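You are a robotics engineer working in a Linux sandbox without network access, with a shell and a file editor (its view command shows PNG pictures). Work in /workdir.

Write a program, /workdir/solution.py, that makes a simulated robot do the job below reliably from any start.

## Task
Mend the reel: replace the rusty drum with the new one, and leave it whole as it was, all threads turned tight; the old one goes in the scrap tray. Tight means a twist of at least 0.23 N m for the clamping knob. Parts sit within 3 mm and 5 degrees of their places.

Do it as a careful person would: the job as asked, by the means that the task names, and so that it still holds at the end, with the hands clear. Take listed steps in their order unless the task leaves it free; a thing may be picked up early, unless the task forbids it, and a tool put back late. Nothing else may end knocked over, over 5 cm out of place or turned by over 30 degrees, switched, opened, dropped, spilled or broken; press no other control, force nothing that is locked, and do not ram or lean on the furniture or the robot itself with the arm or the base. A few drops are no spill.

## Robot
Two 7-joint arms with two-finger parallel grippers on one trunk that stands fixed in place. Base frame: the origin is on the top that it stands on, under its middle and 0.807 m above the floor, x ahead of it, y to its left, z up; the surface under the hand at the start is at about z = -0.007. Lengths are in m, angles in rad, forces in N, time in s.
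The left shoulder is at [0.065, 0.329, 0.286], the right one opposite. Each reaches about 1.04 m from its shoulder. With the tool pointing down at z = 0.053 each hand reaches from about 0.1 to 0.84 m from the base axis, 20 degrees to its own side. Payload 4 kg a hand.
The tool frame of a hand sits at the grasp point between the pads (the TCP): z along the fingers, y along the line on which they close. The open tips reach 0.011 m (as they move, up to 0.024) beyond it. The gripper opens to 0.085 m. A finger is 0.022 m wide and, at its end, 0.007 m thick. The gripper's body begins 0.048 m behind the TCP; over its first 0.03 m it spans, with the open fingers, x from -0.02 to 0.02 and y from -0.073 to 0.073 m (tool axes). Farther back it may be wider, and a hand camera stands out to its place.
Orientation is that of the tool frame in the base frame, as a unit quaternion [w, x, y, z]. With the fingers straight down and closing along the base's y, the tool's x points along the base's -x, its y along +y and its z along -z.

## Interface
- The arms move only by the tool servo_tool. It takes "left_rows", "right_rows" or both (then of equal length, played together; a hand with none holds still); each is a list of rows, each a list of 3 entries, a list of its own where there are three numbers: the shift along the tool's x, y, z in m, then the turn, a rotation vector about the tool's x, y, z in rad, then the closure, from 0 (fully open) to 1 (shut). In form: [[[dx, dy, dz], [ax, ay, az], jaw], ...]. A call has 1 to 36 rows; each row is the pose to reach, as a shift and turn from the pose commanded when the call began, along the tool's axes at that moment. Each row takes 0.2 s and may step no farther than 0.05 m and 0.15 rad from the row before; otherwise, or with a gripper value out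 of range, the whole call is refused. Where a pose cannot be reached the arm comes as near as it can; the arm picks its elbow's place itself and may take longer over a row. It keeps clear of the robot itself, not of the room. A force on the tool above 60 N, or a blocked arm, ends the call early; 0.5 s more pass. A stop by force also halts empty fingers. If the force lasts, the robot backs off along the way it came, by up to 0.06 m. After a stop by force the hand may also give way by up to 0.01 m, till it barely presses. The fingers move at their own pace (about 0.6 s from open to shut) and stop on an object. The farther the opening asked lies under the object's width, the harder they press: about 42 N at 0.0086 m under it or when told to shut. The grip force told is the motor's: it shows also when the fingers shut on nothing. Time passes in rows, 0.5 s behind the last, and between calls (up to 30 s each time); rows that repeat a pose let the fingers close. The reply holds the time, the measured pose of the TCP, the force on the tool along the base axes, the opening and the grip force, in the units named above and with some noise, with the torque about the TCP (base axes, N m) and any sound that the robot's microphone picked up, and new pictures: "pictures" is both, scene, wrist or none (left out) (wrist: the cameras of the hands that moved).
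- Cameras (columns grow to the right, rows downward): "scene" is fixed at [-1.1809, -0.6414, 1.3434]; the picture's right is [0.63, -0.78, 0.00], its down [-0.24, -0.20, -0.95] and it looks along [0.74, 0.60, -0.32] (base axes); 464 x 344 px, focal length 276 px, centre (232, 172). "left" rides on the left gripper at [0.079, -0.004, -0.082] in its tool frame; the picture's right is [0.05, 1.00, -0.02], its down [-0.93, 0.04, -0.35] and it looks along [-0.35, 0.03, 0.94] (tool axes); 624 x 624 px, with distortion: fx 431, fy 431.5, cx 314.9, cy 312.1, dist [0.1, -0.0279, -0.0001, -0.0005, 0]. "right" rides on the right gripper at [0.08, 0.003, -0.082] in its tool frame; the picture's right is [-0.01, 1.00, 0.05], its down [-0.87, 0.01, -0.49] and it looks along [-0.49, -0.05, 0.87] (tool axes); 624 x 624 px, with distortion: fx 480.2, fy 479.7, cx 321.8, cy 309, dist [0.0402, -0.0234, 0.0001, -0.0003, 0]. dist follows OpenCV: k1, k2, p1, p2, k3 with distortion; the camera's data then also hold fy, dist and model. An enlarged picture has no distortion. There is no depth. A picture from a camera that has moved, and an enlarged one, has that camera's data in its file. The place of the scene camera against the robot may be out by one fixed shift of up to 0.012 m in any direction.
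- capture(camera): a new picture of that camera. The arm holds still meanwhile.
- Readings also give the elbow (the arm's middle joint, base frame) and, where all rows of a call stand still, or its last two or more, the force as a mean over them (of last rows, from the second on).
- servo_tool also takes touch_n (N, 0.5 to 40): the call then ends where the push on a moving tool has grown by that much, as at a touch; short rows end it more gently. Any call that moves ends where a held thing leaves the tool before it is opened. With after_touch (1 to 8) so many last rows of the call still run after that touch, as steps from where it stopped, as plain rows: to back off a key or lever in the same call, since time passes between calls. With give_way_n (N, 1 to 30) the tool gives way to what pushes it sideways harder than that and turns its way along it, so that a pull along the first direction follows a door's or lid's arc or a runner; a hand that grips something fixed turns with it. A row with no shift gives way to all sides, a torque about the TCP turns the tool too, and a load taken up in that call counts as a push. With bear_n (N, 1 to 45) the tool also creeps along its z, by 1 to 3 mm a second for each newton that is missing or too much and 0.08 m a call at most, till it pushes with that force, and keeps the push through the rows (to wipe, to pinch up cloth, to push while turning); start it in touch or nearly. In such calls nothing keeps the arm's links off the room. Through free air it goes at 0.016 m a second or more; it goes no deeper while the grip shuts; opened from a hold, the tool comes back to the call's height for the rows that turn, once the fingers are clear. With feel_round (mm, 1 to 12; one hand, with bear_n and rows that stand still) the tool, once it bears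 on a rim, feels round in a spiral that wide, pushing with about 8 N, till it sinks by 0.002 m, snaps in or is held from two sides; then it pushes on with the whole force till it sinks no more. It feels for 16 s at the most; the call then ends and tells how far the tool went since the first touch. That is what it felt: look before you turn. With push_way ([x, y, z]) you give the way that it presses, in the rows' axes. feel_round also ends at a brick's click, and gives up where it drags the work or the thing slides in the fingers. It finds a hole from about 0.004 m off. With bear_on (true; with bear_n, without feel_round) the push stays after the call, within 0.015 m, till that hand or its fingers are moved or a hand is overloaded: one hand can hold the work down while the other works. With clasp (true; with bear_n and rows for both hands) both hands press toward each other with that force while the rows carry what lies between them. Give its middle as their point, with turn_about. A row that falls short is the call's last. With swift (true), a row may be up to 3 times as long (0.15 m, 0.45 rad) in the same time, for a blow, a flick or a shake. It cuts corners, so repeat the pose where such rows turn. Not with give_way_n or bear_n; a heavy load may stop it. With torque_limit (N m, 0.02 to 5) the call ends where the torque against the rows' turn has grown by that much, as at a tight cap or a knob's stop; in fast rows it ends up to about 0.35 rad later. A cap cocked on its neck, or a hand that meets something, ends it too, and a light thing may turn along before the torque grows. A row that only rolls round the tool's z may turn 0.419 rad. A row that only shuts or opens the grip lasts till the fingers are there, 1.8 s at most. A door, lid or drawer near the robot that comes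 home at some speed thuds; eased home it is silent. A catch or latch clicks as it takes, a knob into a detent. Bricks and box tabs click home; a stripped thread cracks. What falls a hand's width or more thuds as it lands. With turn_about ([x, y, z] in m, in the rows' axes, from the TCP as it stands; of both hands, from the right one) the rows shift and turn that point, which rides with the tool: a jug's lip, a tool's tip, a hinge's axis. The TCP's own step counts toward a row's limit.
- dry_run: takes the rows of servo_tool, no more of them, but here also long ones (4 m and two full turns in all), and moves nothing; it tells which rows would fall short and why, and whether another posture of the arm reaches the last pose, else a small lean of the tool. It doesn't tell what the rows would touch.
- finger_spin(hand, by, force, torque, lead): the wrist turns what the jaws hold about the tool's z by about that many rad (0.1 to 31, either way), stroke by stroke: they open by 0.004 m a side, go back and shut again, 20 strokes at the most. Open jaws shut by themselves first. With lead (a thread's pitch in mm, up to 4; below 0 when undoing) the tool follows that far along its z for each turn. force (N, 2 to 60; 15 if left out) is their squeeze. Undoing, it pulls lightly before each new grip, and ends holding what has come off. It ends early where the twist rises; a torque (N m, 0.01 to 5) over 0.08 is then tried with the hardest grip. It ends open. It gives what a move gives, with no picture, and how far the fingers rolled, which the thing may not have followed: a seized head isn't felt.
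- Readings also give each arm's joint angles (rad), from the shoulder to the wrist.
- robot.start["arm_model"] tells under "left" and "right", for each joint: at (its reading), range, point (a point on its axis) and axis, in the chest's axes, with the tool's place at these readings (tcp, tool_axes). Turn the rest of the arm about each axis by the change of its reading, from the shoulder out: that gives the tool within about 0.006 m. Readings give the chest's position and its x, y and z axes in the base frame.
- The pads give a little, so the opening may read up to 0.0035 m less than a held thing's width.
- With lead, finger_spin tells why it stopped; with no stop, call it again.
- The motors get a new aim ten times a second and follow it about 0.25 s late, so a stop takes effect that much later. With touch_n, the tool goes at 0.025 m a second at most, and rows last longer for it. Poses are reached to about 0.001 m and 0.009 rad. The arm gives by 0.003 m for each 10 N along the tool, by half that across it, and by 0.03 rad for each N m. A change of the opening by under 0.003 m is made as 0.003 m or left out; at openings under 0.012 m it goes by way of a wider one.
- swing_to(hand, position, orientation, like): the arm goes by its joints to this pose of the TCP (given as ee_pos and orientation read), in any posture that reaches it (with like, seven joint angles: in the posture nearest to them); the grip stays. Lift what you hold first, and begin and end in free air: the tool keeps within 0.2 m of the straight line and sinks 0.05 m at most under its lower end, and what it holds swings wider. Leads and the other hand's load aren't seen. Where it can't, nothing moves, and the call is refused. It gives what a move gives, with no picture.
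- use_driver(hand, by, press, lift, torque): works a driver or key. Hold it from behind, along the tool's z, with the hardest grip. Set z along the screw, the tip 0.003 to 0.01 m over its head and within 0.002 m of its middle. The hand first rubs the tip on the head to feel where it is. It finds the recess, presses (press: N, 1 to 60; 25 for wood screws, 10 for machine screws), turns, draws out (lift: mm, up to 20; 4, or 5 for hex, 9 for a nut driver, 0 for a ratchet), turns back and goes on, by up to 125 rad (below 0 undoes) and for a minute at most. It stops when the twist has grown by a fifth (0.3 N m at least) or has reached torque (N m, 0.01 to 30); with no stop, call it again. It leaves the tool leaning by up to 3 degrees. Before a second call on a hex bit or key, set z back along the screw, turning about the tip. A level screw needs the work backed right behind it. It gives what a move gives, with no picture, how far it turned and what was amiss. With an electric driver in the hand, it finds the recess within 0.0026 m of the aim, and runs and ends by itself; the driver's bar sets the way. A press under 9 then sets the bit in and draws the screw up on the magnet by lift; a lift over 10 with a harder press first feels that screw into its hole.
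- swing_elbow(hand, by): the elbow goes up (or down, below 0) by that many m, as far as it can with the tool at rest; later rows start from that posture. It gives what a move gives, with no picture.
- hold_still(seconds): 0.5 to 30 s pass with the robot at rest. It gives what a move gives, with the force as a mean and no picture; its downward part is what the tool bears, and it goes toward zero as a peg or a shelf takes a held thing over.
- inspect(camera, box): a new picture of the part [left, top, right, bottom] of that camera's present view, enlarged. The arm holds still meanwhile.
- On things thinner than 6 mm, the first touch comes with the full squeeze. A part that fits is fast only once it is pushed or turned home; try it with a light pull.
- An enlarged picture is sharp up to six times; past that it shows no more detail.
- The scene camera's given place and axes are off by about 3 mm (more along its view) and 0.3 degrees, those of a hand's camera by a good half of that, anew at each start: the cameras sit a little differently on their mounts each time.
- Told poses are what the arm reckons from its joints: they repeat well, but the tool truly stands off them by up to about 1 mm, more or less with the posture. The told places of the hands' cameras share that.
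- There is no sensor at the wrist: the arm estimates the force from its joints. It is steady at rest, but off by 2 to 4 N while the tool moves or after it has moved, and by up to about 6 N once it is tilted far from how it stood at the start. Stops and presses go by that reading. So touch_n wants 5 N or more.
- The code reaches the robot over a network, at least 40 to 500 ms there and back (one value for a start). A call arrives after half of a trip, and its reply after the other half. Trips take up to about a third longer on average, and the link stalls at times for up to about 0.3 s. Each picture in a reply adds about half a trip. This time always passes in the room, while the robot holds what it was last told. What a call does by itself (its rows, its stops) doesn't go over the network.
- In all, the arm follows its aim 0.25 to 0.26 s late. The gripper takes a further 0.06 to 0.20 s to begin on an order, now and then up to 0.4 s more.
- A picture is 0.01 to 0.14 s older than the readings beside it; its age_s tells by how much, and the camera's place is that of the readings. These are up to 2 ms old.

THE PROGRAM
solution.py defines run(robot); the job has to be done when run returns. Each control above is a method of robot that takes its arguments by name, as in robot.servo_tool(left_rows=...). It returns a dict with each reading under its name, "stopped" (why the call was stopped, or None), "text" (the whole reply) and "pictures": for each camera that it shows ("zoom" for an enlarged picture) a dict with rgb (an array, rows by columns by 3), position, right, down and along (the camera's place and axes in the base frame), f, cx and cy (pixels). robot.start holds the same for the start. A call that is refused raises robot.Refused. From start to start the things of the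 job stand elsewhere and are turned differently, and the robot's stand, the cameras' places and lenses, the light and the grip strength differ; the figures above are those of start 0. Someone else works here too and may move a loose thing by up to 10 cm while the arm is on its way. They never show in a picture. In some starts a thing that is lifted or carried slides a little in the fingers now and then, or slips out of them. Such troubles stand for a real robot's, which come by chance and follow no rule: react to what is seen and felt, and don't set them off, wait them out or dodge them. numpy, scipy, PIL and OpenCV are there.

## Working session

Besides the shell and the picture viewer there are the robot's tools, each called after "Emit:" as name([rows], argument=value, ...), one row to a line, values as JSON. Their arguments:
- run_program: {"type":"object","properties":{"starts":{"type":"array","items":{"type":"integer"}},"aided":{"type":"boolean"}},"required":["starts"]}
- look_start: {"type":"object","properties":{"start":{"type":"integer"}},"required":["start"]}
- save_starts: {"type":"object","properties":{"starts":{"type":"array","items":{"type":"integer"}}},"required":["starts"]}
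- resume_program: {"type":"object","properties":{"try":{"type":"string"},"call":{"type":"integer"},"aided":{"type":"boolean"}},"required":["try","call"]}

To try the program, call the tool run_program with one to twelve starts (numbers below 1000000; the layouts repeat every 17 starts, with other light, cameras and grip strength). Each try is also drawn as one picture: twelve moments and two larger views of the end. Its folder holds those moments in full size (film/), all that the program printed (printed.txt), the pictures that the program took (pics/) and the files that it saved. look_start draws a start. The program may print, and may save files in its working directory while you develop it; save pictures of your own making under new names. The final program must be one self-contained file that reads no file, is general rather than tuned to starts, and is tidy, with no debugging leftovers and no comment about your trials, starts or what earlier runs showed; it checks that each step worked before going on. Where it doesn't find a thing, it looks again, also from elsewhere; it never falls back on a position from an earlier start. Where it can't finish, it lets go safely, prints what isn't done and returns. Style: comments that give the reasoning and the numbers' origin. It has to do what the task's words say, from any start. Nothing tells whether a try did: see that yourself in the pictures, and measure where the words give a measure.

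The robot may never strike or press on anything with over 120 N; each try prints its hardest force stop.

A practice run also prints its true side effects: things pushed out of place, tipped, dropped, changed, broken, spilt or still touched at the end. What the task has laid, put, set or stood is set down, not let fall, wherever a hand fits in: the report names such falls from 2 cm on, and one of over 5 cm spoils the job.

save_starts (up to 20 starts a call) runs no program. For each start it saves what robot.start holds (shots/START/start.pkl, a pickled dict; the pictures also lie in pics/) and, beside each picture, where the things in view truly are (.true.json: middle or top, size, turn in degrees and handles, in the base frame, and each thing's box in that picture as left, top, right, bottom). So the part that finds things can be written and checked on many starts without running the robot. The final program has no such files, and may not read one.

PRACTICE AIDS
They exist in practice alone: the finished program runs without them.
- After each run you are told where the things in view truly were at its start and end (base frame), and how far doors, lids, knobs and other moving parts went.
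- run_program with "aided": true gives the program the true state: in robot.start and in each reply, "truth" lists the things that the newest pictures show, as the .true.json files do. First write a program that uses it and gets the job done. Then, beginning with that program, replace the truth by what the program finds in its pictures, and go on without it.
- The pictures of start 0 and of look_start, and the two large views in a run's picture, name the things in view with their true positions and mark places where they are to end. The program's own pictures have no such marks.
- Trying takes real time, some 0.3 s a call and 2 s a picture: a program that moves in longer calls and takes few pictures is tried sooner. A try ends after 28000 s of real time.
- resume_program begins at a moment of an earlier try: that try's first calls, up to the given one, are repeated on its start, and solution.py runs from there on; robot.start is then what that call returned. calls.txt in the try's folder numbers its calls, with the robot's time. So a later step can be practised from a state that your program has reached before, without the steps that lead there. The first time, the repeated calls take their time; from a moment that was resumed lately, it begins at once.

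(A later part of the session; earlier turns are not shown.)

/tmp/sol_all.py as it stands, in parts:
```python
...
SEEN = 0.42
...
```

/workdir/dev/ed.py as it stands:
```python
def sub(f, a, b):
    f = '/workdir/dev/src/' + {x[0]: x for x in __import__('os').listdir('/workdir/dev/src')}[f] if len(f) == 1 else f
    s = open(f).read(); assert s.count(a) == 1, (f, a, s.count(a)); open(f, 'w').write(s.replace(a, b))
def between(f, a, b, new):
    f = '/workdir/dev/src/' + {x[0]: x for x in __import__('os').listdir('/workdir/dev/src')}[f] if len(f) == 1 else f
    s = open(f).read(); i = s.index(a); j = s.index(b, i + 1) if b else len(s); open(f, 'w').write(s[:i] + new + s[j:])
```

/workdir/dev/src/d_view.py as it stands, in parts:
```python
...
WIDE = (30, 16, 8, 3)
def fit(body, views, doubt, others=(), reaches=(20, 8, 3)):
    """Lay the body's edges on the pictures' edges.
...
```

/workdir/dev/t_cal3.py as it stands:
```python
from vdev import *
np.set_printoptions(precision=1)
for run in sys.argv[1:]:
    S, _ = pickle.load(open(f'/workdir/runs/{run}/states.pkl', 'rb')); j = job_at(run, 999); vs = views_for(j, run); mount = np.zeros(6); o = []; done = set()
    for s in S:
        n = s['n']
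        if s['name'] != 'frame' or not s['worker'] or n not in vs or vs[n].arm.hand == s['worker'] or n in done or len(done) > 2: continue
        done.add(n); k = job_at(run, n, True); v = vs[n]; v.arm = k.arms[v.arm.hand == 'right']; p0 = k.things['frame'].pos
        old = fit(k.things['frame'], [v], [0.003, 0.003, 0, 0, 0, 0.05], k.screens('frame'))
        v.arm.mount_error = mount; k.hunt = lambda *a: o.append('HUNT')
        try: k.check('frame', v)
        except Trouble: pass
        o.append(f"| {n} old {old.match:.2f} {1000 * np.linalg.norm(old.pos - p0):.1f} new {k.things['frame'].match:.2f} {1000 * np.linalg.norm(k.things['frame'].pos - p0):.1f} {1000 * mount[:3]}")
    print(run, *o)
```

```bash
cd /workdir/dev && cat src/f_handle.py
```

```text
# ---------------------------------------------------------------- moving parts

# Near its own shoulder and far from it an arm reaches the bench only with the hand tilted.
TILTS = (0, 0.2, -0.2, 0.35, -0.35, 0.5, -0.5)
# A toppled knob is gripped with the hand leaning one way and set down with it leaning the other way, a
# quarter turn at a time: by STEEP with the camera on top, and by the rest with it just clear of the bench.
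# Where there is no room for that, the knob is first carried elsewhere as it lies.
STEEP = 0.9
RIGHTING = (*(STEEP + count * QUARTER for count in (-2, -1, 0, 1)),
            *(tilt + count * QUARTER for tilt in TILTS for count in (-1, 1, 2)))
# A part's foot is lined up just over the axle's end, and again over the posts' pins and the step
# under the thread, where the play is down to half a millimetre.
STEPS = (AXLE_TOP + 0.003, 0.0565)
# A part this near to its height is home; on the pins' ends the plate would lie 2.7 mm too high.
SEATED = 0.0019
REEL_DOUBT = [0.004, 0.004, 0.005, 0, 0, 0.02, 0.015]
Grip = collections.namedtuple("Grip", "ease name arm heading tilt")


def lie_after(tilt):
    """How far from upright a part gripped with this tilt has to be set down: by none, one or two quarter turns."""
    return QUARTER * np.ceil((abs(tilt) - STEEP - 0.01) / QUARTER)


class Handler(Bench):
    """Looks for things, picks parts up and puts them down."""

    def __init__(self, robot):
        super().__init__(robot)
        self.worker = self.grip = self.hand = None
        self.blocked = []
        self.changes = {arm: itertools.cycle((0, 0.2, -0.2)) for arm in self.arms}

    def other(self, arm):
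        return self.arms[arm is self.arms[0]]

    def rise(self, arm):
        if arm.pos[2] < self.top + HOVER - 0.005:
            arm.line(self.at_height(arm.pos, HOVER), step=0.01)

    def park(self, arm):
        self.rise(arm)
        arm.fold()

    def hover(self, arm, pos, rot):
        self.park(self.other(arm))
        self.rise(arm)
        arm.travel(self.at_height(pos, HOVER), rot)

    # ---- looking

    def look_around(self, arm):
        """Pictures of this arm's half of the bench from high up, each time from somewhat other places."""
        self.park(arm)
        self.park(self.other(arm))
        views, change = [], next(self.changes[arm])
        for outward, tilt in ((-1.15, 0.3), (-0.6, 0.6), (-0.3, 0.3), (0.4, 0.3), (1.15, 0.3)):
            arm.swing(*arm.lookout(outward + change * (abs(outward) < 1), tilt + change / 2))
            views.append(arm.look())
        return views

    def survey(self):
        for arm in self.arms:
            arm.line(np.array([LANE, arm.pos[1], 0.27]))
        for arm in self.arms:
            self.park(arm)
        for _ in range(3):
            if self.read_survey([view for arm in self.arms for view in self.look_around(arm)]):
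                return
        raise Trouble("the reel, the new drum on its board and the scrap tray were not all found")

    def hunt(self, name, view):
        """Find a thing that is not where it was: in this view, from near by, from high up, with the other arm."""
        arm, views = view.arm, [view]
        pos, rot = self.at_height(arm.pos, HOVER), arm.rot
        # In one picture alone, clutter passes for the thing more easily.
        if self.search(name, views, 1.4 * SEEN):
            return
        self.rise(arm)
        for shift in ([0.08, 0, 0], [0.03, 0.08, 0], [0.03, -0.08, 0], [-0.08, 0, 0]):
            place = self.at_height(pos + rot @ shift, HOVER + 0.03)
            if self.ease(arm, place, rot, arm.opening) > 0:
                arm.line(place, rot)
                views.append(arm.look())
        if not (self.search(name, views) or self.search(name, self.look_around(arm))
                or self.search(name, self.look_around(self.other(arm)))):
            raise Trouble(f"the {name} is not to be seen")

    def check(self, name, view):
        """Bring a thing's place up to date. If it has gone, find it; the step then starts anew."""
        if name in self.stack():
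            self.check("frame", view)
        if name == "frame" and view.arm is not self.worker:
            # The reel's place is known better than that of this camera on its hand.
            reel = fit(self.reel(), [view], [0.001, 0.001, 0, 0, 0, 0.02, 0] + [0.003] * 3, (), WIDE)
            view.arm.mount_error += reel.mount_change * (reel.match > SEEN)
        if not self.refit(name, [view]):
            self.hunt(name, view)
            raise Trouble(f"the {name} was not where it had been")

    def fitness(self, arm):
        """The ease of this arm's work on the reel, where the hand has to stand upright."""
        axle = self.things["frame"].pos
        rot = facing(bearing(axle - arm.shoulder))
        return min([arm.reach(self.at_height(axle, height), rot) for height in (0.025, HOVER)]
                   + [self.grips(arm, "plate", self.seat("plate"), 0)[0][0]])

    def appoint_worker(self):
        """Choose the arm that works on the reel, and true its camera."""
        if self.worker and self.fitness(self.worker) > 0:
            return
        if not self.worker and max(map(self.fitness, self.arms)) < 0.15:
            self.shift_reel()
        drum = self.things["new drum"].pos
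        arm = max(self.arms, key=lambda arm: self.fitness(arm) - 0.3 * np.linalg.norm(drum - arm.shoulder))
        if arm is not self.worker:
            self.calibrate(arm)
            self.worker = arm

    def measure_reel(self, arm, rot):
        """Two pictures of the reel, 6 cm apart with the hand turned this way, and the reel as they show it."""
        frame, views = self.things["frame"], []
        aside = 0.03 * level(bearing(frame.pos - arm.shoulder) + QUARTER)
        for shift in (aside, -aside):
            pos = self.at_height(frame.pos, HOVER)
            self.hover(arm, pos + shift * (self.ease(arm, pos + shift, rot, arm.opening) > 0), rot)
            views.append(arm.look())
        # From high up, a lower and larger reel looks much the same.
        reel = best_match(fit(self.reel().shifted(rise * UP), views, REEL_DOUBT, (), WIDE)
                          for rise in (0, -0.008, 0.008))
        if reel.match < SEEN:
            self.hunt("frame", views[-1])
            raise Trouble("the frame was not where it had been")
        self.set_frame(reel)
        self.refit("knob", views)
        return views, reel

    def calibrate(self, arm):
        """Measure the frame, and how the camera sits on the hand, from two sides and by touch.

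        The holes have half a millimetre of play on the axle, a third of the camera's given error.
        """
        knob = self.seat("knob")
        rots = [knob.rot @ facing(heading) for ease, heading in self.grips(arm, "knob", knob, 0) if ease > 0]
        if len(rots) < 2:
            raise Trouble("no hand has room over the reel")
        rots = min(itertools.combinations(rots, 2), key=lambda pair: np.round(pair[0][:, 0] @ pair[1][:, 0], 2))
        arm.opening = 0.06
        (views, first), (more, reel) = [self.measure_reel(arm, rot) for rot in rots]
        # What the camera is off turns with the hand, and so the two sides disagree.
        shift = np.r_[np.linalg.solve((rots[0] - rots[1])[:2, :2], (reel.pos - first.pos)[:2]), 0]
        if np.linalg.norm(shift) > 0.007:
            raise Trouble("the frame has moved while it was measured")
        arm.mount_error[:3] += shift
        self.set_frame(reel.shifted(rots[1] @ shift))
        reel = fit(self.reel(), views + more, REEL_DOUBT + [0.002, 0.002, 0] + [0.003] * 3, (), (6, 4, 3))
        arm.mount_error += reel.mount_change
        self.set_frame(reel)
        self.refit("knob", views + more)
        # Upright views cannot tell the camera's height on the hand; shut fingers on the reel's top can.
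        name, height = ("knob", KNOB_TOP) if self.on_axle("knob") else ("frame", AXLE_TOP)
        seen = self.things[name].world(height * UP) + tip_reach(0) * UP
        arm.opening = 0
        self.hover(arm, seen, arm.rot)
        arm.line(seen + 0.008 * UP)
        if not (arm.feel(seen - 0.012 * UP, step=0.001) and arm.feel(seen - 0.012 * UP, step=0.001)):
            raise Trouble(f"the {name} was not felt where it was seen")
        error = arm.pos[2] - seen[2]
        arm.mount_error[2] -= error
        self.set_frame(reel.shifted(error * UP))
        self.rise(arm)

    # ---- picking up and putting down

    def target(self, name, goal):
        """Where a part is to lie: on the frame, in the tray or, the plate, on the knob."""
        base = self.things[goal]
        if goal == "frame":
            return self.seat(name, THREAD_START if name == "knob" else None)
        if goal == "tray":
            return Body(PARTS[name].shape, base.world(0.004 * UP), base.rot, self.scale)
        return Body(PLATE, base.world(KNOB_TOP * UP), base.rot, self.scale)

    def plan(self, name, goal):
        """The best grip for a part; one that also reaches the goal, if there is such."""
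        def rated(arm, tilt):
            ease, heading = next((grip for grip in self.grips(arm, name, self.things[name], tilt)
                                  if all(abs(wrap(grip[1] - way, np.pi)) > 0.6 for way in self.blocked)), (-1, 0))
            if ease <= 0:
                return Grip(ease, name, arm, heading, tilt)
            if tilt in RIGHTING:
                there = lie_after(tilt) < self.things[name].tilt - 0.5
            elif goal != "tray" and arm is not self.worker:
                there = 0
            else:
                there = 1 if goal == "bench" else self.grips(arm, name, self.target(name, goal), tilt)[0][0]
            ease = min(ease, there) + 2 if there > 0 else ease
            return Grip(ease + 0.8 * max(0, 0.5 - abs(tilt)) + 0.3 * (arm is self.worker), name, arm, heading, tilt)

        best = rated(self.worker, 0)
        if best.ease < 3.3:
            tilts = TILTS + RIGHTING if name == "knob" and self.things[name].tilt > 0.5 else TILTS
            best = max((rated(arm, tilt) for arm in self.arms for tilt in tilts), key=lambda grip: grip.ease)
        if best.ease <= 0:
            self.blocked = []
            raise Cramped(f"no hand has room to grip the {name}")
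        return best

    def take(self, grip):
        """Look at a part from above, come down and shut the fingers on it."""
        name, arm, width = grip.name, grip.arm, PARTS[grip.name].width * self.scale
        arm.opening = self.open_for(name)
        self.hover(arm, *self.grip_pose(name, self.things[name], grip.heading, grip.tilt))
        self.check(name, arm.look())
        pos, rot = self.grip_pose(name, self.things[name], grip.heading, grip.tilt)
        arm.line(self.at_height(pos, HOVER), rot)
        squeeze = 0.01
        if arm.feel(pos, step=0.005) and arm.feel(pos):
            # The tips come down as they shut. A plate that lies flat would jump out of a hard pinch.
            higher = arm.pos + (tip_reach(width) - tip_reach(arm.opening)) * UP
            if higher[2] - pos[2] > PARTS[name].highest - PARTS[name].tips:
                self.blocked.append(grip.heading)
                raise Trouble(f"a finger met something beside the {name}")
            arm.line(higher)
            squeeze = 0.003 if name == "plate" else squeeze
        arm.grip(width - squeeze)
        if abs(arm.width - width) > 0.004:
            raise Trouble(f"the fingers shut to {arm.width:.3f} m, not on the {name}")
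        self.blocked = []

    def pick(self, grip):
        self.take(grip)
        self.grip, self.hand = grip, Body(None, grip.arm.pos, grip.arm.rot)
        if self.on_axle(grip.name) and not self.comes_off(grip.arm):
            self.grip = None
            raise Trouble(f"the {grip.name} takes the reel along")
        self.rise(grip.arm)

    def comes_off(self, arm):
        """Lift what is gripped on the axle a little; if the whole reel hangs on it, go back down.

        A part weighs under 2 N and the reel about 14 N, under which the arm gives by 4 mm.
        """
        arm.line(arm.pos + 0.004 * UP, step=0.002)
        free = arm.force[2] > -6
        if not free:
            arm.line(arm.pos - 0.004 * UP, step=0.002)
        return free

    def watch(self, name):
        """Take a picture and see in it how the held part sits now; gives it and whether that could be seen."""
        view = self.grip.arm.look()
        held, self.hand = self.things[name].carried(self.hand, view.hand), view.hand
        # Between flat pads a part can only slide down and swing about the line on which they close.
        for slide, swing in itertools.product((0, 0.006), (0, 0.2, -0.2)):
            moved = self.hand.shifted(-slide * UP).turned(swing * self.hand.rot[:, 1])
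            self.things[name] = held.carried(self.hand, moved)
            if view.arm.width < PARTS[name].width * self.scale - 0.006:
                raise Slipped(f"the {name} is no longer between the fingers")
            if self.refit(name, [view], slack=0.002):
                return view, True
        self.things[name] = held
        return view, False

    def pose_for(self, name, target):
        """The tool's pose that brings the held part to the target."""
        hand = self.hand.carried(self.things[name], target)
        return hand.pos, hand.rot

    def put(self, goal):
        """Set the held part down at its goal or, if this grip cannot, on the bench; tell whether that will do."""
        _, name, arm, heading, tilt = self.grip
        ways, lie = [(-1, 0)], lie_after(tilt)
        if goal == "tray" or goal != "bench" and arm is self.worker and tilt in TILTS:
            ways = self.grips(arm, name, self.target(name, goal), tilt)
        place = goal if ways[0][0] > 0 else "bench"
        if place == "bench":
            taker = self.worker if goal != "tray" else self.other(arm)
            for then in (taker, self.other(taker)):
                spot = self.free_spot(name, [(arm, tilt), (then, STEEP + lie - QUARTER if lie else 0)], lie)
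                if spot:
                    break
            else:
                raise Trouble(f"there is no room on the bench for the {name}")
            ways = self.grips(arm, name, spot, tilt)
        # The plate and the spool go back the same way round as they came off.
        same = place == "frame" and name in ("plate", "spool")
        spin = heading if same and any(ease > 0 and way == heading for ease, way in ways) else ways[0][1]

        def target():
            body = spot if place == "bench" else self.target(name, place)
            return body.turned((spin - heading) * body.rot[:, 2])

        pos, rot = self.pose_for(name, target())
        # The plate would hide the knob under it, so the hand first stops to one side.
        aside = max((side * 0.06 * rot[:, 1] * (place == "knob") for side in (1, -1)), key=lambda shift: (
            arm.reach(self.at_height(pos + shift, HOVER), rot) > 0, -abs(pos[0] + shift[0] - LANE)))
        self.hover(arm, pos + aside, rot)
        for tries in range(4):
            view, seen = self.watch(name)
            short = self.things[name].pos[2] - target().pos[2]
            if -0.006 < short < (SEATED if place == "frame" else 0.005 if seen else 0.02):
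                self.release(name, place)
                return not lie and goal in (place, "knob")
            if tries == (3 if place == "frame" else 1):
                break
            if place in ("frame", "knob") and not (seen and self.things[name].tilt < 0.25):
                raise Askew(f"the {name} no longer sits square in the fingers")
            if place != "bench":
                self.check(place, view)
            pos, rot = self.pose_for(name, target())
            if place != "frame":
                self.lower(arm, pos, rot, short, [0.03])
                continue
            self.lower(arm, pos, rot, short, [self.seat(name, step).pos[2] - target().pos[2] for step in STEPS])
            # A part that has stopped short stands on an edge; a small spiral finds the way past it.
            if arm.pos[2] - pos[2] > SEATED:
                arm.press(8, feel_round=1.5 + tries)
        if place == "bench":
            self.taken |= np.linalg.norm(self.grid - spot.pos, axis=2) < 0.04
        raise Askew(f"the {name} stopped {1000 * short:.0f} mm over its place")

    def lower(self, arm, pos, rot, height, halts):
        """Come down from this height over a pose until something is felt, lining up anew at each halt."""
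        arm.line(pos + (height + 0.0015) * UP, rot)
        for halt in [halt for halt in halts if 0 < halt < height] or [height + 0.0015]:
            if arm.feel(pos + halt * UP, step=0.005):
                return
            arm.settle(pos + halt * UP, rot)
        arm.feel(pos - 0.008 * UP)

    def release(self, name, place):
        """Let go and look: on the frame a part has to sit within the 3 mm and 5 degrees allowed."""
        arm, self.grip = self.grip.arm, None
        arm.grip(self.open_for(name))
        self.rise(arm)
        view = arm.look()
        if place == "frame" and not self.on_axle(name):
            self.check("frame", view)
        self.check(name, view)
        part = self.things[name]
        if place == "frame" and not (self.on_axle(name) and part.tilt < 0.07
                                     and part.pos[2] - self.target(name, place).pos[2] < SEATED + 0.0005):
            raise Trouble(f"the {name} does not sit in its place")

    def move(self, name, goal):
        """Bring a part to its goal, by as many grips as that takes."""
        trouble, setbacks = None, 0
        for _ in range(12):
            try:
                if trouble:
                    self.recover(name, trouble)
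                trouble = None
                # After many setbacks, something else may have been taken for the part.
                if setbacks >= 4 and not self.grip and not self.on_axle(name):
                    setbacks = 0
                    self.search(name, [view for arm in self.arms for view in self.look_around(arm)])
                if not self.grip:
                    self.appoint_worker()
                    self.pick(self.plan(name, goal))
                if self.put(goal):
                    return
            except Trouble as error:
                print(f"{error}; trying again")
                trouble, setbacks = error, setbacks + 1
        raise Trouble(f"the {name} could not be brought to the {goal}")

    def recover(self, name, trouble):
        """Get the hands up; then find a part that has slipped, lay down one held badly or free a cramped one."""
        dropper = self.grip.arm if self.grip and isinstance(trouble, Slipped) else None
        if dropper:
            self.grip = None
        for arm in self.arms:
            if not self.grip and arm.pos[2] < self.top + HOVER + 0.05:
                arm.grip(self.open_for(name))
            self.rise(arm)
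        if dropper:
            view = dropper.look()
            self.hunt(name, view)
            # What falls may knock its neighbours aside.
            for other in [other for other in PARTS if other != name and not self.on_axle(other)]:
                body = self.things[other]
                if (np.linalg.norm(body.pos - self.things[name].pos) < 0.15
                        and view.shows(body.world(body.shape.points), self.screens(other)).mean() > 0.6):
                    self.check(other, view)
        elif self.grip and isinstance(trouble, Askew):
            self.put("bench")
        elif isinstance(trouble, Cramped) and not self.on_axle(name):
            self.drag(name)

    def drag(self, name):
        """Draw a part into the open, with a corner of the shut fingers in the mouth of its bore."""
        part, others = self.things[name], [FEET, *self.bodies(name)]
        edges, mouth = part.world(part.shape.points), part.world(part.shape.points[:, 2].max() * UP)

        def merit(shift):
            """The room on the way, and 3 cm more if a hand can grip the part at its end."""
            room = sum(min(body.distance(edges + share * shift).min() for body in others) for share in (0.25, 0.5, 1))
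            free = any(self.grips(arm, name, part.shifted(shift), 0)[0][0] > 0.4 for arm in self.arms)
            return min(room, 0.04) + 0.03 * free

        def ease(arm, pos, rot):
            return min(self.ease(arm, place, rot, 0, (name,)) for end in (pos, pos + shift)
                       for place in (end + 0.005 * UP, self.at_height(end, HOVER)))

        shift = max((far * level(way) for far in (0.04, 0.07) for way in np.radians(range(0, 360, 15))), key=merit)
        arm, pos, rot = max(((arm, *touch_pose(mouth, bearing(shift) + aside, lean, roll))
                             for lean in (0.4, 0.7) for aside in np.radians((0, 45, -45, 90, -90, 135, -135, 180))
                             for roll in np.radians((45, -45, 135, -135)) for arm in self.arms),
                            key=lambda touch: min(ease(*touch), 0.7))
        if ease(arm, pos, rot) <= 0:
            raise Trouble(f"no finger reaches the {name}")
        arm.opening = 0
        self.hover(arm, pos, rot)
        arm.feel(pos + 0.002 * UP, step=0.005)
        arm.press(10)
        arm.press(10, shift)
        self.rise(arm)
        arm.grip(self.open_for(name))
        self.hunt(name, arm.look())

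    def shift_reel(self):
        """Where no upright hand has room over the reel, a tilted one slides it 4 cm away by its knob."""
        frame, others = self.things["frame"], [FEET, *self.bodies("frame", *self.stack())]

        def merit(shift):
            self.note("frame", frame.shifted(shift))
            room = min(body.distance(frame.world(FRAME.points) + shift).min() for body in others)
            fitness = max(map(self.fitness, self.arms))
            self.note("frame", frame)
            return min(fitness, room / 0.01)

        def best_grip():
            grips = []
            for arm, heading, tilt in itertools.product(self.arms, np.arange(8) * EIGHTH, TILTS):
                pos, rot = self.grip_pose("knob", self.things["knob"], heading, tilt)
                ease = min(self.grip_ease(arm, "knob", place, rot) for place in (pos, pos + shift))
                grips += [Grip(ease * (1 - abs(tilt)), "knob", arm, heading, tilt)] if ease > 0 else []
            if not grips:
                raise Trouble("no hand reaches the reel")
            return max(grips, key=lambda grip: grip.ease)

        shift = max((0.04 * level(way) for way in np.radians(range(0, 360, 15))), key=merit)
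        # Only a close look tells how the knob's flats stand, so the grip is chosen again after one.
        grip = best_grip()
        grip.arm.opening = self.open_for("knob")
        self.measure_reel(grip.arm, self.grip_pose("knob", self.things["knob"], grip.heading, grip.tilt)[1])
        grip = best_grip()
        self.take(grip)
        arm = grip.arm
        # The arm gives by 3 mm under 10 N, and so takes up most of the reel's weight without lifting it.
        arm.line(arm.pos + 0.003 * UP)
        arm.line(arm.pos + shift, step=0.004)
        self.note("frame", self.things["frame"].shifted(shift))
        arm.grip(self.open_for("knob"))
        self.rise(arm)
```

```bash
cd /workdir/dev && sed -n 1,148p src/d_view.py; sed -n 120,200p src/e_bench.py
```

```text
# ---------------------------------------------------------------- seeing

# Relative changes of red, green and blue as brightness and two tints. The tints count more:
# shadows and glare change the brightness, but only another material changes the tint much.
TINTS = np.array([[1 / 3, 1 / 3, 1 / 3], [1.2, -1.2, 0], [0.7, 0.7, -1.4]], np.float32).T


class View:
    """The picture that an arm's last reply holds, with the hand as it then stood."""

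    def __init__(self, arm):
        self.arm = arm
        self.picture = arm.reply["pictures"][arm.hand]
        self.hand = Body(Shape(hand_shape(arm.width).solids[:-1], spacing=1), arm.pos, arm.rot)
        self.rgb = cv2.GaussianBlur(np.asarray(self.picture["rgb"], np.float32), (0, 0), 0.7)

    def camera(self, change=0):
        """The camera's place and axes, corrected for how it truly sits on its mount."""
        error = self.arm.mount_error + change
        axes = np.array([self.picture[name] for name in ("right", "down", "along")]).T
        return self.picture["position"] + self.hand.rot @ error[:3], turn(self.hand.rot @ error[3:]) @ axes

    def project(self, points, change=0):
        eye, axes = self.camera(change)
        seen = (points - eye) @ axes
        x, y = np.clip(seen[:, :2] / np.maximum(seen[:, 2:], 1e-6), -1, 1).T
        k1, k2, p1, p2, k3 = self.picture.get("dist", np.zeros(5))
        square = x * x + y * y
        stretch = 1 + square * (k1 + square * (k2 + square * k3)) + 2 * (p1 * y + p2 * x)
        focal = self.picture["f"]
        return np.stack([(x * stretch + p2 * square) * focal + self.picture["cx"],
                         (y * stretch + p1 * square) * self.picture.get("fy", focal) + self.picture["cy"]], 1)

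    def shows(self, points, bodies=()):
        """Which points lie in the picture and behind neither the hand nor one of these bodies."""
        pixels, eye = self.project(points), self.camera()[0]
        shown = ((pixels > 3) & (pixels < np.array(self.rgb.shape[1::-1]) - 4)).all(1)
        for body in (self.hand, *bodies):
            shown[shown] = ~body.shape.hides(body.local(points[shown]), body.local(eye))
        return shown

    def sample(self, pixels):
        return cv2.remap(self.rgb, pixels.astype(np.float32), None, cv2.INTER_CUBIC,
                         borderMode=cv2.BORDER_REPLICATE)

    def edges_near(self, body, others, reach, change=0):
        """Search the picture across each of the body's edge points in view, by reach pixels.

        Gives the points, the edges' normals in the picture, and at each half pixel of the search
        how clear an edge is there (0 to 1) and how far off it lies exactly.
        """
        shape = body.shape
        drawn = shape.outlined(body.local(self.camera()[0]))
        drawn[drawn] = self.shows(body.world(shape.points[drawn]), (body, *others))
        points = shape.points[drawn]
        pixels = self.project(body.world(points), change)
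        steps = np.arange(-reach - 1, reach + 1.1, 0.5)
        if not drawn.any():
            return points, pixels, *np.zeros((2, 0, len(steps) - 4))
        along = self.project(body.world(points + 1e-4 * shape.tangents[drawn]), change) - pixels
        along /= np.linalg.norm(along, axis=1, keepdims=True) + 1e-12
        normals = along[:, ::-1] * [1, -1]
        across = pixels[:, None] + steps[:, None] * normals[:, None]
        lines = [self.sample(across + aside * along[:, None]) for aside in (-1.5, 0, 1.5)]
        profile = sum(lines) / 3
        light = profile.mean(1, keepdims=True) + 25
        strength = np.linalg.norm((profile[:, 2:] - profile[:, :-2]) / light @ TINTS, axis=2)
        # An edge that crosses the model's at a slant is some other edge.
        strength -= np.linalg.norm((lines[2] - lines[0])[:, 1:-1] / light @ TINTS, axis=2) / 3
        before, here, after = strength[:, :-2], strength[:, 1:-1], strength[:, 2:]
        # Wood grain and camera grain stay under about 3 % a pixel.
        clear = np.where((here >= before) & (here > after) & (here > 0), here ** 2 / (here ** 2 + 0.04 ** 2), 0)
        bend = np.minimum(before - 2 * here + after, -1e-6)
        return points, normals, clear, steps[2:-2] + np.clip(0.25 * (before - after) / bend, -0.25, 0.25)

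    def from_above(self, grid, height, bodies=()):
        """The picture laid onto a level grid, as brightness and tints, and which cells it shows."""
        points = (grid + height * UP).reshape(-1, 3)
        colours = np.maximum(self.sample(self.project(points).reshape(*grid.shape[:2], 2)), 0)
        return np.log(colours + 8) @ TINTS, self.shows(points, bodies).reshape(grid.shape[:2])

    def tints_at(self, points, bodies):
        """Brightness and tints, less the bench's, at those of the points that are in view."""
        colours = np.maximum(self.sample(self.project(points)[None])[0], 0)
        return (np.log(colours + 8) @ TINTS - self.arm.bench_tint)[self.shows(points, bodies)]


# Search reaches in pixels for a fit that may start a centimetre off, as seen from 0.2 m.
WIDE = (30, 16, 8, 3)


def fit(body, views, doubt, others=(), reaches=(20, 8, 3)):
    """Lay the body's edges on the pictures' edges.

    doubt says how far off each may be: shift (3), turn (3), size, and the shift (3) and turn (3)
    of the camera on its mount; what is zero or left out stays. The new body's match is the share
    of its edges in view that the pictures bear out, its evidence their number in a picture.
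    """
    doubt = np.r_[doubt, np.zeros(13 - len(doubt))]
    free = np.diag(doubt)[doubt > 0]
    state = np.zeros(len(free))
    dice = np.random.default_rng(0)
    for reach in reaches:
        change = state @ free
        found = [view.edges_near(body.changed(change), others, reach, change[7:]) for view in views]
        clear, offsets = (np.concatenate([edges[i] for edges in found]) for i in (2, 3))
        if len(clear) < 20:
            return body.changed(np.zeros(7))

        def across(change):
            moved = body.changed(change)
            return np.concatenate([(view.project(moved.world(points), change[7:]) * normals).sum(1)
                                   for view, (points, normals, _, _) in zip(views, found)])

        slope = (np.stack([across(change + 0.001 * way) for way in free], 1) - across(change)[:, None]) / 0.001
        each = np.arange(len(clear))
        # First a vote among many poses, as shadows and the drum's spiral would trap a plain descent.
        cells = np.arange(clear.shape[1])
        width = 1 + reach / 12
        votes = (clear[:, None] * np.exp(-((cells[:, None] - cells) / (2 * width)) ** 2)).max(2)
        votes[:, [0, -1]] = 0
        spread = np.minimum(1, 0.4 * reach / np.sqrt((slope ** 2).mean(0) + 1e-9))
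        step = np.zeros(len(free))
        for share in (1, 0.6, 0.3):
            tries = step + np.r_[[0 * step], share * spread * dice.normal(size=(50 * reach, len(free)))]
            at = np.clip(np.rint(2 * (tries @ slope.T + reach)).astype(int), 0, cells[-1])
            step = tries[(votes[each, at].sum(1) - ((state + tries) ** 2).sum(1)).argmax()]
        # Then least squares. Neighbouring points err alike, so each counts as 1.5 pixels unsure.
        for _ in range(5):
            misses = (slope @ step)[:, None] - offsets
            weights = clear / (1 + (misses / width) ** 2) ** 2 / 1.5 ** 2
            best = each, weights.argmax(1)
            step = step - np.linalg.solve(slope.T @ (weights[best][:, None] * slope) + np.eye(len(free)),
                                          slope.T @ (weights[best] * misses[best]) + state + step)
        state += step
    fitted = body.changed(state @ free)
    # Edges of both directions have to agree, or an oblong that has slid lengthwise would still pass.
    agree, ways = clear[best] * np.exp(-(misses[best] / 1.5) ** 2), slope[:, :2]
    fitted.match = np.sqrt(abs(np.linalg.det(agree * ways.T @ ways) / (np.linalg.det(ways.T @ ways) + 1e-9)))
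    fitted.evidence, fitted.mount_change = agree.sum() / len(views), (state @ free)[7:]
    return fitted


CELL = 0.002


    def find_board(self, views):
        drum = self.things["new drum"].pos
        board = best_match(candidates(BOARD, views, level_grid(drum - 0.3, drum + 0.3), self.top, self.scale,
                                      [0.003, 0.003, 0.003, 0, 0, 0.02, 0.01]))
        self.things["board"] = board
        return board.match > SEEN

    def rests(self, name, body, views):
        """Whether a fit lies on the bench or on something; pictures tell a distance to within 8 %."""
        edges = body.world(body.shape.points)
        gaps = [other.distance(edges).min() for other in self.bodies(name)]
        distance = min(np.linalg.norm(view.camera()[0] - body.pos) for view in views)
        return min(abs(edges[:, 2].min() - self.top), *gaps) < 0.08 * distance

    def has_colour(self, name, body, views):
        """Whether a fit has the part's colour: of the drums only the new one has a blue rim; the rest is grey."""
        outline, bottom, top = body.shape.solids[0]
        skin = (0.94 * outline, top) if body.shape is DRUM else (0.66 * outline, (bottom + top) / 2)
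        points = body.world(Shape([], [skin]).points)
        tints = np.concatenate([view.tints_at(points, self.screens(name)) for view in views])
        if not len(tints):
            return False
        light, redness, yellow = np.median(tints, 0)
        if body.shape is DRUM:
            return (yellow < -0.45) == (name == "new drum")
        return -0.35 < redness < 0 and (light < -0.25 or name != "knob")

    def refit(self, name, views, slack=0.003):
        """Fit a thing near where it is thought to be, and note it if it is there.

        One picture tells height and tilt less well than the rest, so these change only where
        that clearly fits better.
        """
        if name == "tray":
            return self.find_tray(views, 0.25)
        body, others = self.things[name], self.screens(name)
        spin = 0 if body.shape in (DRUM, SPOOL) else 0.05
        yaws = (-0.3, -0.15, 0, 0.15, 0.3) if body.shape is KNOB else (0,)
        shift = [slack, slack, 0]
        if name in self.stack():
            shift = [0.0002, 0.0002, 0.002] if name == "knob" else [0.0007, 0.0007, 0.0005]
        found = best_match(fit(body.turned(yaw * UP), views, shift + [0, 0, spin], others) for yaw in yaws)
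        if body.shape is not FRAME:
            loose = best_match(fit(start, views, [slack, slack, slack, 0.06, 0.06, spin], others, reaches)
                               for start, reaches in ((body, WIDE), (found, (8, 5, 3))))
            if loose.match > found.match + 0.06:
                found = loose
        # Over the frame, which is of the same steel, the plate's edges are faint.
        there = found.match > (0.75 * SEEN if name == "plate" else SEEN)
        if there:
            self.note(name, found)
        return there

    def search(self, name, views, least=SEEN):
        """Look all over the pictures for a thing, on the bench or on something, with at least this match."""
        if name == "tray":
            return self.find_tray(views)
        loose, riders = name in PARTS, () if name in PARTS else self.stack()
        shape = PARTS[name].shape if loose else self.reel().shape
        others, last = self.screens(name, *riders), self.things.get(name)
        doubt = [0.004, 0.004, 0.006 * loose, 0.08 * loose, 0.08 * loose, 0 if shape in (DRUM, SPOOL) else 0.1]
        found = [body for height in ((0.004, 0.025, 0.05) if loose else (0,))
                 for body in candidates(shape, views, self.grid, self.top + height, self.scale, doubt, others)]
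        if loose:
            # A part that slips over the axle falls back onto it.
            found += [fit(self.seat(name, height), views, [0.0007, 0.0007, *doubt[2:]], others)
                      for height in (None, THREAD_START)]
        if name == "knob":
            found += fallen_knobs(views, self.grid, self.top, self.scale, doubt, others)
        found = [body for body in found if body.match >= least
                 and (not loose or self.rests(name, body, views) and self.has_colour(name, body, views))]
        if found:
            # A fit that lies mostly hidden can agree well by chance.
            body = max(found, key=lambda body: body.match ** 2 * body.evidence)
            if last and abs(wrap(body.yaw - last.yaw)) > QUARTER:
                body.rot = body.rot @ turn(np.pi * UP)
            body.shape = shape if loose else FRAME
            self.note(name, body)
        return bool(found)

    # ---- room for the hands
```

```bash
cd /workdir/dev && cat src/g_job.py
```

```text
# ---------------------------------------------------------------- the knob's thread

# The axle's thread is an M8.
LEAD = 0.00125
# A stroke turns the knob by three of its eight flats, so the jaws always meet flats again.
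STROKE, CLIMB = 3 * EIGHTH, 3 / 8 * LEAD
# Rolls of more than 0.2 rad a row are too fast for the wrist, and the elbow would swing to help.
FAST, SLOW = 0.19, 0.08
# 0.23 N m are asked for, and the torque reading wanders by up to 0.2 N m.
TIGHT = 0.5


class Job(Handler):
    """The repair. The frame stands loose, so one hand presses it down while the other turns the knob."""

    def knob_pose(self, heading):
        return self.grip_pose("knob", self.things["knob"], heading, 0)

    def press_pose(self, along, side, swing, lean, roll):
        """Shut fingers on the rim of the base, near a corner, leaning away from the axle."""
        frame = self.things["frame"]
        spot = frame.world([np.clip(along, -0.073, 0.073), np.sign(side) * 0.042, BASE_TOP])
        return touch_pose(spot, bearing(spot - frame.pos) + swing, lean, roll)

    def plan_turning(self):
        """The least heading of the worker's strokes, and a press by the other hand that leaves them room."""
        arm, helper = self.worker, self.other(self.worker)
        sweeps = []
        for least in np.arange(8) * EIGHTH:
            poses = [self.knob_pose(heading) for heading in np.linspace(least, least + STROKE, 7)]
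            ease = min(self.grip_ease(arm, "knob", *pose) for pose in poses)
            if ease > 0:
                over = self.at_height(poses[0][0], HOVER), poses[0][1]
                poses += arm.route(arm.folded_toward(*over), over)
                clouds = zip(*(arm.cloud(*pose, self.open_for("knob")) for pose in poses))
                sweeps.append((ease, least, [cKDTree(np.concatenate(points)) for points in clouds]))

        def room(clouds, trees):
            """The ease between the arms; the robot keeps some 12 mm between its own parts."""
            gap = min(tree.query(points, distance_upper_bound=0.15)[0].min() - radius - own
                      for points, radius in zip(clouds, (0, LINK_RADIUS)) for tree, own in zip(trees, (0, LINK_RADIUS)))
            return (gap - 0.012) / 0.015

        def rated(press):
            """What a press lacks in ease all told, its least ease, and the strokes that suit it best."""
            (pos, rot), swivel = self.press_pose(*press[:5]), press[5]
            clouds = helper.cloud(pos, rot, 0, swivel)
            ease, least = max((min(ease, room(clouds, trees)), least) for ease, least, trees in sweeps)
            # A wrist that straightens on the way down would make the forearm spin.
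            eases = np.minimum(1, [ease, (helper.posture(pos, rot, swivel)[0][5] - 0.3) / 0.2,
                                   helper.reach(pos, rot, swivel), helper.reach(self.at_height(pos, HOVER), rot),
                                   self.ease(helper, pos + 0.01 * UP, rot, 0, swivel=swivel)])
            return np.linalg.norm(1 - eases, 4), eases.min(), least

        bounds = [(-0.1, 0.1), (-1, 1), (-1.3, 1.3), (0.4, 1), (-np.pi, np.pi), (-0.4, 0.4)]
        for seed in range(3 if sweeps else 0):
            press = differential_evolution(
                lambda press: rated(press)[0], bounds, strategy="rand1bin", maxiter=70, popsize=12,
                mutation=(0.4, 0.7), recombination=0.9, seed=seed, polish=False).x
            _, ease, least = rated(press)
            if ease > 0:
                return least, press[:5], press[5]
        raise Trouble("the hands have no room to hold the frame and turn the knob")

    def press_frame(self, helper, press, swivel):
        helper.opening = 0
        self.hover(helper, *self.press_pose(*press))
        self.check("frame", helper.look())
        pos, rot = self.press_pose(*press)
        helper.swing(self.at_height(pos, HOVER), rot, swivel)
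        helper.feel(pos + 0.003 * UP, step=0.005)
        helper.press(25, bear_on=True)
        # Under this load the arm gives by up to 4 mm, and leaning fingers may slide a little toward the axle.
        if (np.abs(helper.pos - pos) > [0.012, 0.012, 0.006]).any():
            raise Trouble("the fingers did not come down on the frame's base")

    @contextlib.contextmanager
    def hands_on(self):
        """Press the frame down and bring the worker's open jaws round the knob; gives their least heading.

        Whatever happens then, the hands leave the way they came, as no other way is known to be clear.
        """
        arm, helper = self.worker, self.other(self.worker)
        self.park(arm)
        least, press, swivel = self.plan_turning()
        try:
            self.press_frame(helper, press, swivel)
            pos, rot = self.knob_pose(least)
            arm.opening = self.open_for("knob")
            arm.travel(self.at_height(pos, HOVER), rot)
            self.check("knob", arm.look())
            pos, rot = self.knob_pose(least)
            arm.line(self.at_height(pos, HOVER), rot)
            if arm.feel(pos, step=0.005) and arm.feel(pos):
                raise Trouble("a finger met something beside the knob")
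            try:
                yield least
            finally:
                # A hand that has slipped off the knob is back round it before it turns.
                arm.grip(self.open_for("knob"))
                arm.line(self.knob_pose(least)[0], step=0.005)
                arm.line(arm.pos, rot, twist=FAST)
            self.rise(arm)
            self.check("knob", arm.look())
        finally:
            self.park(arm)
            self.rise(helper)
            helper.swing(helper.pos, helper.rot)
            self.park(helper)

    def stroke(self, start, end, twist, **options):
        """Bring the open jaws to one heading, grip, and turn toward the other; gives the heading reached."""
        arm, width = self.worker, PARTS["knob"].width * self.scale
        pos, rot = self.knob_pose(start)
        # The knob draws a turning hand round its own axis, so the hand is only lined up while it is free.
        arm.grip(self.open_for("knob"))
        arm.line(arm.pos, rot, twist=FAST)
        if np.linalg.norm(arm.pos - pos) > 0.001:
            arm.line(pos, rot)
        arm.grip(width - 0.01)
        if abs(arm.width - width) > 0.004:
            raise Trouble("the fingers did not shut on the knob")
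        arm.line(arm.pos + CLIMB * (end - start) / STROKE * UP, self.knob_pose(end)[1], twist=twist, **options)
        turned = turn_vector(arm.rot @ rot.T)[2]
        self.things["knob"].pos[2] += np.clip(CLIMB * turned / STROKE, -self.knob_over(), -self.knob_over(THREAD_START))
        return start + turned

    def knob_over(self, height=None):
        """How far the knob is over this height on the frame, or over its seat."""
        return self.things["knob"].pos[2] - self.seat("knob", height).pos[2]

    def unscrew(self):
        """Undo the knob and leave it loose on the axle; one turn more than its height asks for makes sure."""
        with self.hands_on() as least:
            for count in range(3 + max(0, round(-self.knob_over(THREAD_START) / CLIMB))):
                self.stroke(least, least + STROKE, FAST if count else SLOW)

    def screw(self):
        """Run the knob down until two strokes in a row end at the twist of TIGHT."""
        with self.hands_on() as least:
            heading, firm = least, 0
            # Up to a turn may pass before the thread takes; the rest of the strokes are for tightening.
            for _ in range(8 + round(self.knob_over() / CLIMB)):
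                start = heading + (least + STROKE + 0.1 - heading) // EIGHTH * EIGHTH
                heading = self.stroke(start, least, SLOW if firm or self.knob_over() < LEAD else FAST,
                                      torque_limit=TIGHT)
                firm = firm + 1 if self.worker.reply["stopped"] else 0
                if firm == 2:
                    break
        if firm < 2 or self.knob_over() > 0.0012:
            raise Trouble(f"the knob is not tight on the plate but {1000 * self.knob_over():.1f} mm over it")

    def pick(self, grip):
        if grip.name == "knob" and self.on_axle("knob"):
            self.unscrew()
        super().pick(grip)

    def close_up(self):
        """Put the knob on and tighten it; if that fails twice, take it off and start its thread anew."""
        for count in range(6):
            if count % 2 == 0 or not self.on_axle("knob"):
                self.move("knob", "frame")
            try:
                self.appoint_worker()
                return self.screw()
            except Trouble as trouble:
                print(f"{trouble}; trying again")
        raise Trouble("the knob could not be tightened")

    def give_up(self):
        """Lay down what is held, on the bench or else wherever the hand is, and take the hands away."""
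        if self.grip:
            with contextlib.suppress(Trouble):
                self.put("bench")
        for arm in self.arms:
            with contextlib.suppress(Trouble):
                if self.grip and self.grip.arm is arm:
                    arm.feel(self.at_height(arm.pos, 0))
                    arm.grip(self.open_for(self.grip.name))
                self.park(arm)


def run(robot):
    job = Job(robot)
    steps = [("find the reel, the new drum and the scrap tray", job.survey),
             ("take the knob off", job.move, "knob", "bench"),
             ("take the side plate off", job.move, "plate", "knob"),
             ("take the spool off", job.move, "spool", "bench"),
             ("put the rusty drum in the scrap tray", job.move, "rusty drum", "tray"),
             ("put the new drum on", job.move, "new drum", "frame"),
             ("put the spool back", job.move, "spool", "frame"),
             ("put the side plate back", job.move, "plate", "frame"),
             ("put the knob back and tighten it", job.close_up)]
    for done, (_, step, *details) in enumerate(steps):
        try:
            step(*details)
        except (Trouble, ValueError) as trouble:
            job.give_up()
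            print(f"Giving up, as {trouble}. Not done: {'; '.join(left[0] for left in steps[done:])}.")
            return
    print("The reel is mended.")
```

```bash
cd /workdir/dev && python3 - <<'E'
from ed import *
sub('f', '''            # The reel's place is known better than that of this camera on its hand.
            reel = fit(self.reel(), [view], [0.001, 0.001, 0, 0, 0, 0.02, 0] + [0.003] * 3, (), WIDE)
            view.arm.mount_error += reel.mount_change * (reel.match > SEEN)
''', '''            # Up to twice a camera's given error is put down to this one's mount; more means the reel has moved.
            reel = fit(self.reel(), [view], [0.001, 0.001, 0, 0, 0, 0.02, 0] + [0.003] * 3, (), WIDE)
            if reel.match > SEEN and np.linalg.norm(reel.mount_change[:2]) < 0.004:
                view.arm.mount_error += reel.mount_change
''')
E
ls ../runs | tail -60 | tr '\n' ' '; cat par.sh; cat badplace.py
```

```text
030_start52 030_start56 030_start57 030_start58 030_start59 030_start61 030_start63 030_start64 030_start65 031_start70 031_start71 031_start72 031_start73 031_start74 031_start75 031_start76 031_start77 031_start78 031_start79 031_start80 031_start81 032_start82 032_start83 032_start84 032_start85 032_start86 032_start88 033_start82 033_start83 034_start70 034_start71 034_start75 034_start76 034_start78 034_start80 035_start70 035_start71 035_start75 035_start76 035_start78 036_start73 036_start75 036_start78 036_start79 037_start73 037_start80 038_start90 038_start91 038_start92 038_start93 038_start94 038_start95 039_start101 039_start102 039_start103 039_start105 039_start112 039_start97 039_start98 039_start99 #!/bin/bash
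# run a script over many runs, in two processes
s=$1; shift; a=(); b=(); i=0
for r in "$@"; do r=$(basename $r); if (( i++ % 2 )); then b+=($r); else a+=($r); fi; done
python3 $s "${a[@]}" > /tmp/o1 2>&1 & python3 $s "${b[@]}" > /tmp/o2 2>&1; wait; cat /tmp/o1 /tmp/o2


# ---- dev only: first puts the reel into a bad place, or makes the left arm the worker
_survey = Job.survey
_T = {(230, 354): (255, 388, 1), (308, 295): (320, 375, 2), (253, 221): (165, 225, 2), (287, 272): (295, 360, 2), (393, 246): (393, 300, 1), (217, -54): (180, -120, 2), (272, 270): (150, 270, 2)}
def _bad(self):
    _survey(self); p = self.things['frame'].pos[:2] * 1000
    k = min(_T, key=lambda k: np.linalg.norm(p - k))
    if np.linalg.norm(p - k) > 7:
        f = self.fitness; self.fitness = lambda arm: f(arm) - 0.6 * (arm.hand == 'right'); print('LEFT'); return
    self.fitness = lambda arm: -np.linalg.norm(self.things['frame'].pos[:2] - np.array(_T[k][:2]) / 1000) + 0.5
    for _ in range(_T[k][2]): self.shift_reel()
    del self.fitness; [a.mount_error.fill(0) for a in self.arms]; want = self.things['frame'].pos
    views = [view for arm in self.arms for view in self.look_around(arm)]
    print('SHIFTED', self.read_survey(views), p, 1000 * want, 1000 * self.things['frame'].pos, [round(self.fitness(a), 2) for a in self.arms])
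Job.survey = _bad
```

```bash
cd /workdir/dev && timeout 550 ./par.sh t_cal3.py ../runs/030_* ../runs/031_* ../runs/039_* 2>&1 | cut -c1-260
```

```text
030_start51 | 46 old 0.55 1.0 new 0.53 0.5 [-1.3  1.1 -3.4] | 300 old 0.58 1.3 new 0.55 0.3 [-0.9  1.4 -4. ]
030_start56 | 46 old 0.64 1.1 new 0.64 0.1 [-0.2  0.1  0.1] | 321 old 0.60 2.1 new 0.59 1.0 [ 0.2  0.4 -0.2]
030_start58 | 47 old 0.67 1.2 new 0.67 1.5 [-0.7  2.1 -3.5] | 219 old 0.69 0.4 new 0.73 0.1 [-1.3  2.2 -4. ] | 352 old 0.69 0.4 new 0.68 0.1 [-0.5  2.6 -3.8]
030_start61 | 46 old 0.55 0.4 new 0.54 0.6 [-0.3  1.  -1.1] | 152 old 0.54 7.8 new 0.54 7.4 [-0.3  1.  -1.1] | 266 old 0.70 0.1 new 0.71 0.0 [-0.1  1.3 -1.1]
030_start64 | 46 old 0.65 1.0 new 0.68 0.2 [-1.7  0.1 -1.4] | 307 old 0.66 1.3 new 0.69 0.2 [-1.8 -0.2 -1.4]
031_start70 | 46 old 0.63 0.8 new 0.63 0.1 [-1.5 -1.5 -1.4] | 294 old 0.64 1.0 new 0.65 0.2 [-1.3 -1.9 -1.6]
031_start72 | 46 old 0.68 0.9 new 0.70 0.2 [-1.8  0.5  0.2] | 314 old 0.66 1.2 new 0.67 0.1 [-1.5  0.5  0.5]
031_start74 | 46 old 0.78 1.2 new 0.79 0.3 [ 0.5  1.1 -1.4] | 303 old 0.76 2.4 new 0.75 0.3 [-0.7 -0.9 -1.8]
031_start76 | 46 old 0.65 0.7 new 0.65 0.1 [-1.6  0.8 -1.6] | 314 old 0.64 1.0 new 0.66 0.1 [-1.8  1.  -2. ]
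031_start78 | 46 old 0.63 1.6 new 0.64 0.1 [ 0.2  0.4 -0.1] | 321 old 0.62 1.1 new 0.61 0.6 [ 0.5  0.3 -1.9]
031_start80 | 46 old 0.68 0.3 new 0.66 0.2 [-0.9  0.9 -2.6] | 314 old 0.67 0.2 new 0.65 0.1 [-0.8  0.9 -2.5]
039_start101
039_start103 | 93 old 0.67 0.9 new 0.72 0.1 [ 0.5 -0.5 -0.5] | 351 old 0.64 0.9 new 0.73 0.1 [ 0.8 -0.8 -0.6]
039_start112 | 107 old 0.56 0.6 new 0.57 0.5 [-0.3 -0.6 -0.9] | 249 old 0.53 1.4 new 0.53 0.3 [ 0.8 -1.3 -1.4] | 508 old 0.64 0.5 new 0.59 0.2 [ 0.5 -0.8 -1.8]
039_start98 | 105 old 0.58 2.0 new 0.72 0.3 [-2.5 -2.1  3.4] | 128 old 0.58 0.7 new 0.75 0.4 [-2.7 -1.3  2.1] | 151 old 0.57 1.2 new 0.71 0.3 [-2.7 -0.4  1.6]
030_start52 | 46 old 0.74 0.3 new 0.74 0.0 [-1.   0.  -2.2] | 306 old 0.73 0.3 new 0.73 0.0 [-1.1 -0.2 -2.5]
030_start57 | 46 old 0.73 1.1 new 0.72 0.1 [-2.5 -0.4 -2.6] | 319 old 0.71 1.6 new 0.72 0.1 [-2.3 -0.1 -2.7]
030_start59 | 47 old 0.60 1.2 new 0.60 0.4 [ 2.  -0.4 -4.6] | 314 old 0.60 0.8 new 0.61 0.2 [ 2.2 -0.1 -5.1]
030_start63 | 46 old 0.68 1.2 new 0.67 0.1 [ 0.7 -0.8 -0.2] | 311 old 0.69 1.5 new 0.68 0.2 [ 0.5 -0.9 -0. ]
030_start65 | 46 old 0.53 1.8 new 0.62 0.3 [-1.3  0.6 -2.6] | 205 old 0.67 1.4 new 0.64 0.2 [ 0.1  0.1 -3.7] | 325 old 0.56 2.1 new 0.65 0.2 [-1.4  0.4 -2.4]
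031_start71 | 47 old 0.66 1.0 new 0.68 0.3 [-1.3 -1.9 -2.4] | 211 old 0.70 0.5 new 0.70 0.1 [-1.6 -1.  -2.5] | 332 old 0.59 0.9 new 0.59 0.2 [-1.6 -1.8 -3. ]
031_start73 | 46 old 0.78 1.7 new 0.79 0.1 [-1.2  0.2 -2.5] | 316 old 0.76 2.1 new 0.77 0.3 [-0.6  1.6 -3.7]
031_start75 | 46 old 0.71 0.6 new 0.72 0.2 [-0.6  0.7 -0.5] | 216 old 0.75 0.2 new 0.77 0.0 [-0.1  1.1 -1.1] | 226 old 0.71 0.5 new 0.75 0.1 [-0.2  1.4 -1.2]
031_start77 | 46 old 0.65 0.7 new 0.66 0.1 [-0.5  0.7 -3.9] | 292 old 0.66 1.5 new 0.67 0.1 [ 0.1  1.  -4.2]
031_start79 | 46 old 0.70 0.3 new 0.71 0.0 [-0.9  0.1 -0.2] | 306 old 0.68 0.3 new 0.68 0.0 [-0.5  0.1 -0.2]
031_start81 | 47 old 0.64 1.0 new 0.67 0.3 [-1.3  0.8  0.4] | 310 old 0.63 1.0 new 0.66 0.1 [-1.7  0.6  0.4]
039_start102 | 46 old 0.73 0.8 new 0.77 0.4 [-0.4  0.5  4.6] | 346 old 0.69 0.9 new 0.75 0.1 [-1.   0.8  5.2]
039_start105 | 83 old 0.61 1.0 new 0.62 0.3 [-0.4 -1.  -0.1] | 240 old 0.70 0.6 new 0.71 0.1 [-0.3 -0.4  0.6] | 391 old 0.61 1.3 new 0.61 0.9 [-0.7 -0.9  1. ]
039_start97 | 46 old 0.69 0.8 new 0.70 0.3 [1.4 0.2 2.1] | 298 old 0.72 1.0 new 0.73 0.1 [1.1 0.4 2.5]
039_start99 | 96 old 0.57 1.5 new 0.66 0.4 [-0.5  2.  -4.1] | 260 old 0.38 4.6 new 0.74 0.1 [-1.1  2.4 -3.8] | 268 old 0.46 2.6 new 0.78 0.0 [-1.1  2.6 -4.4]
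```

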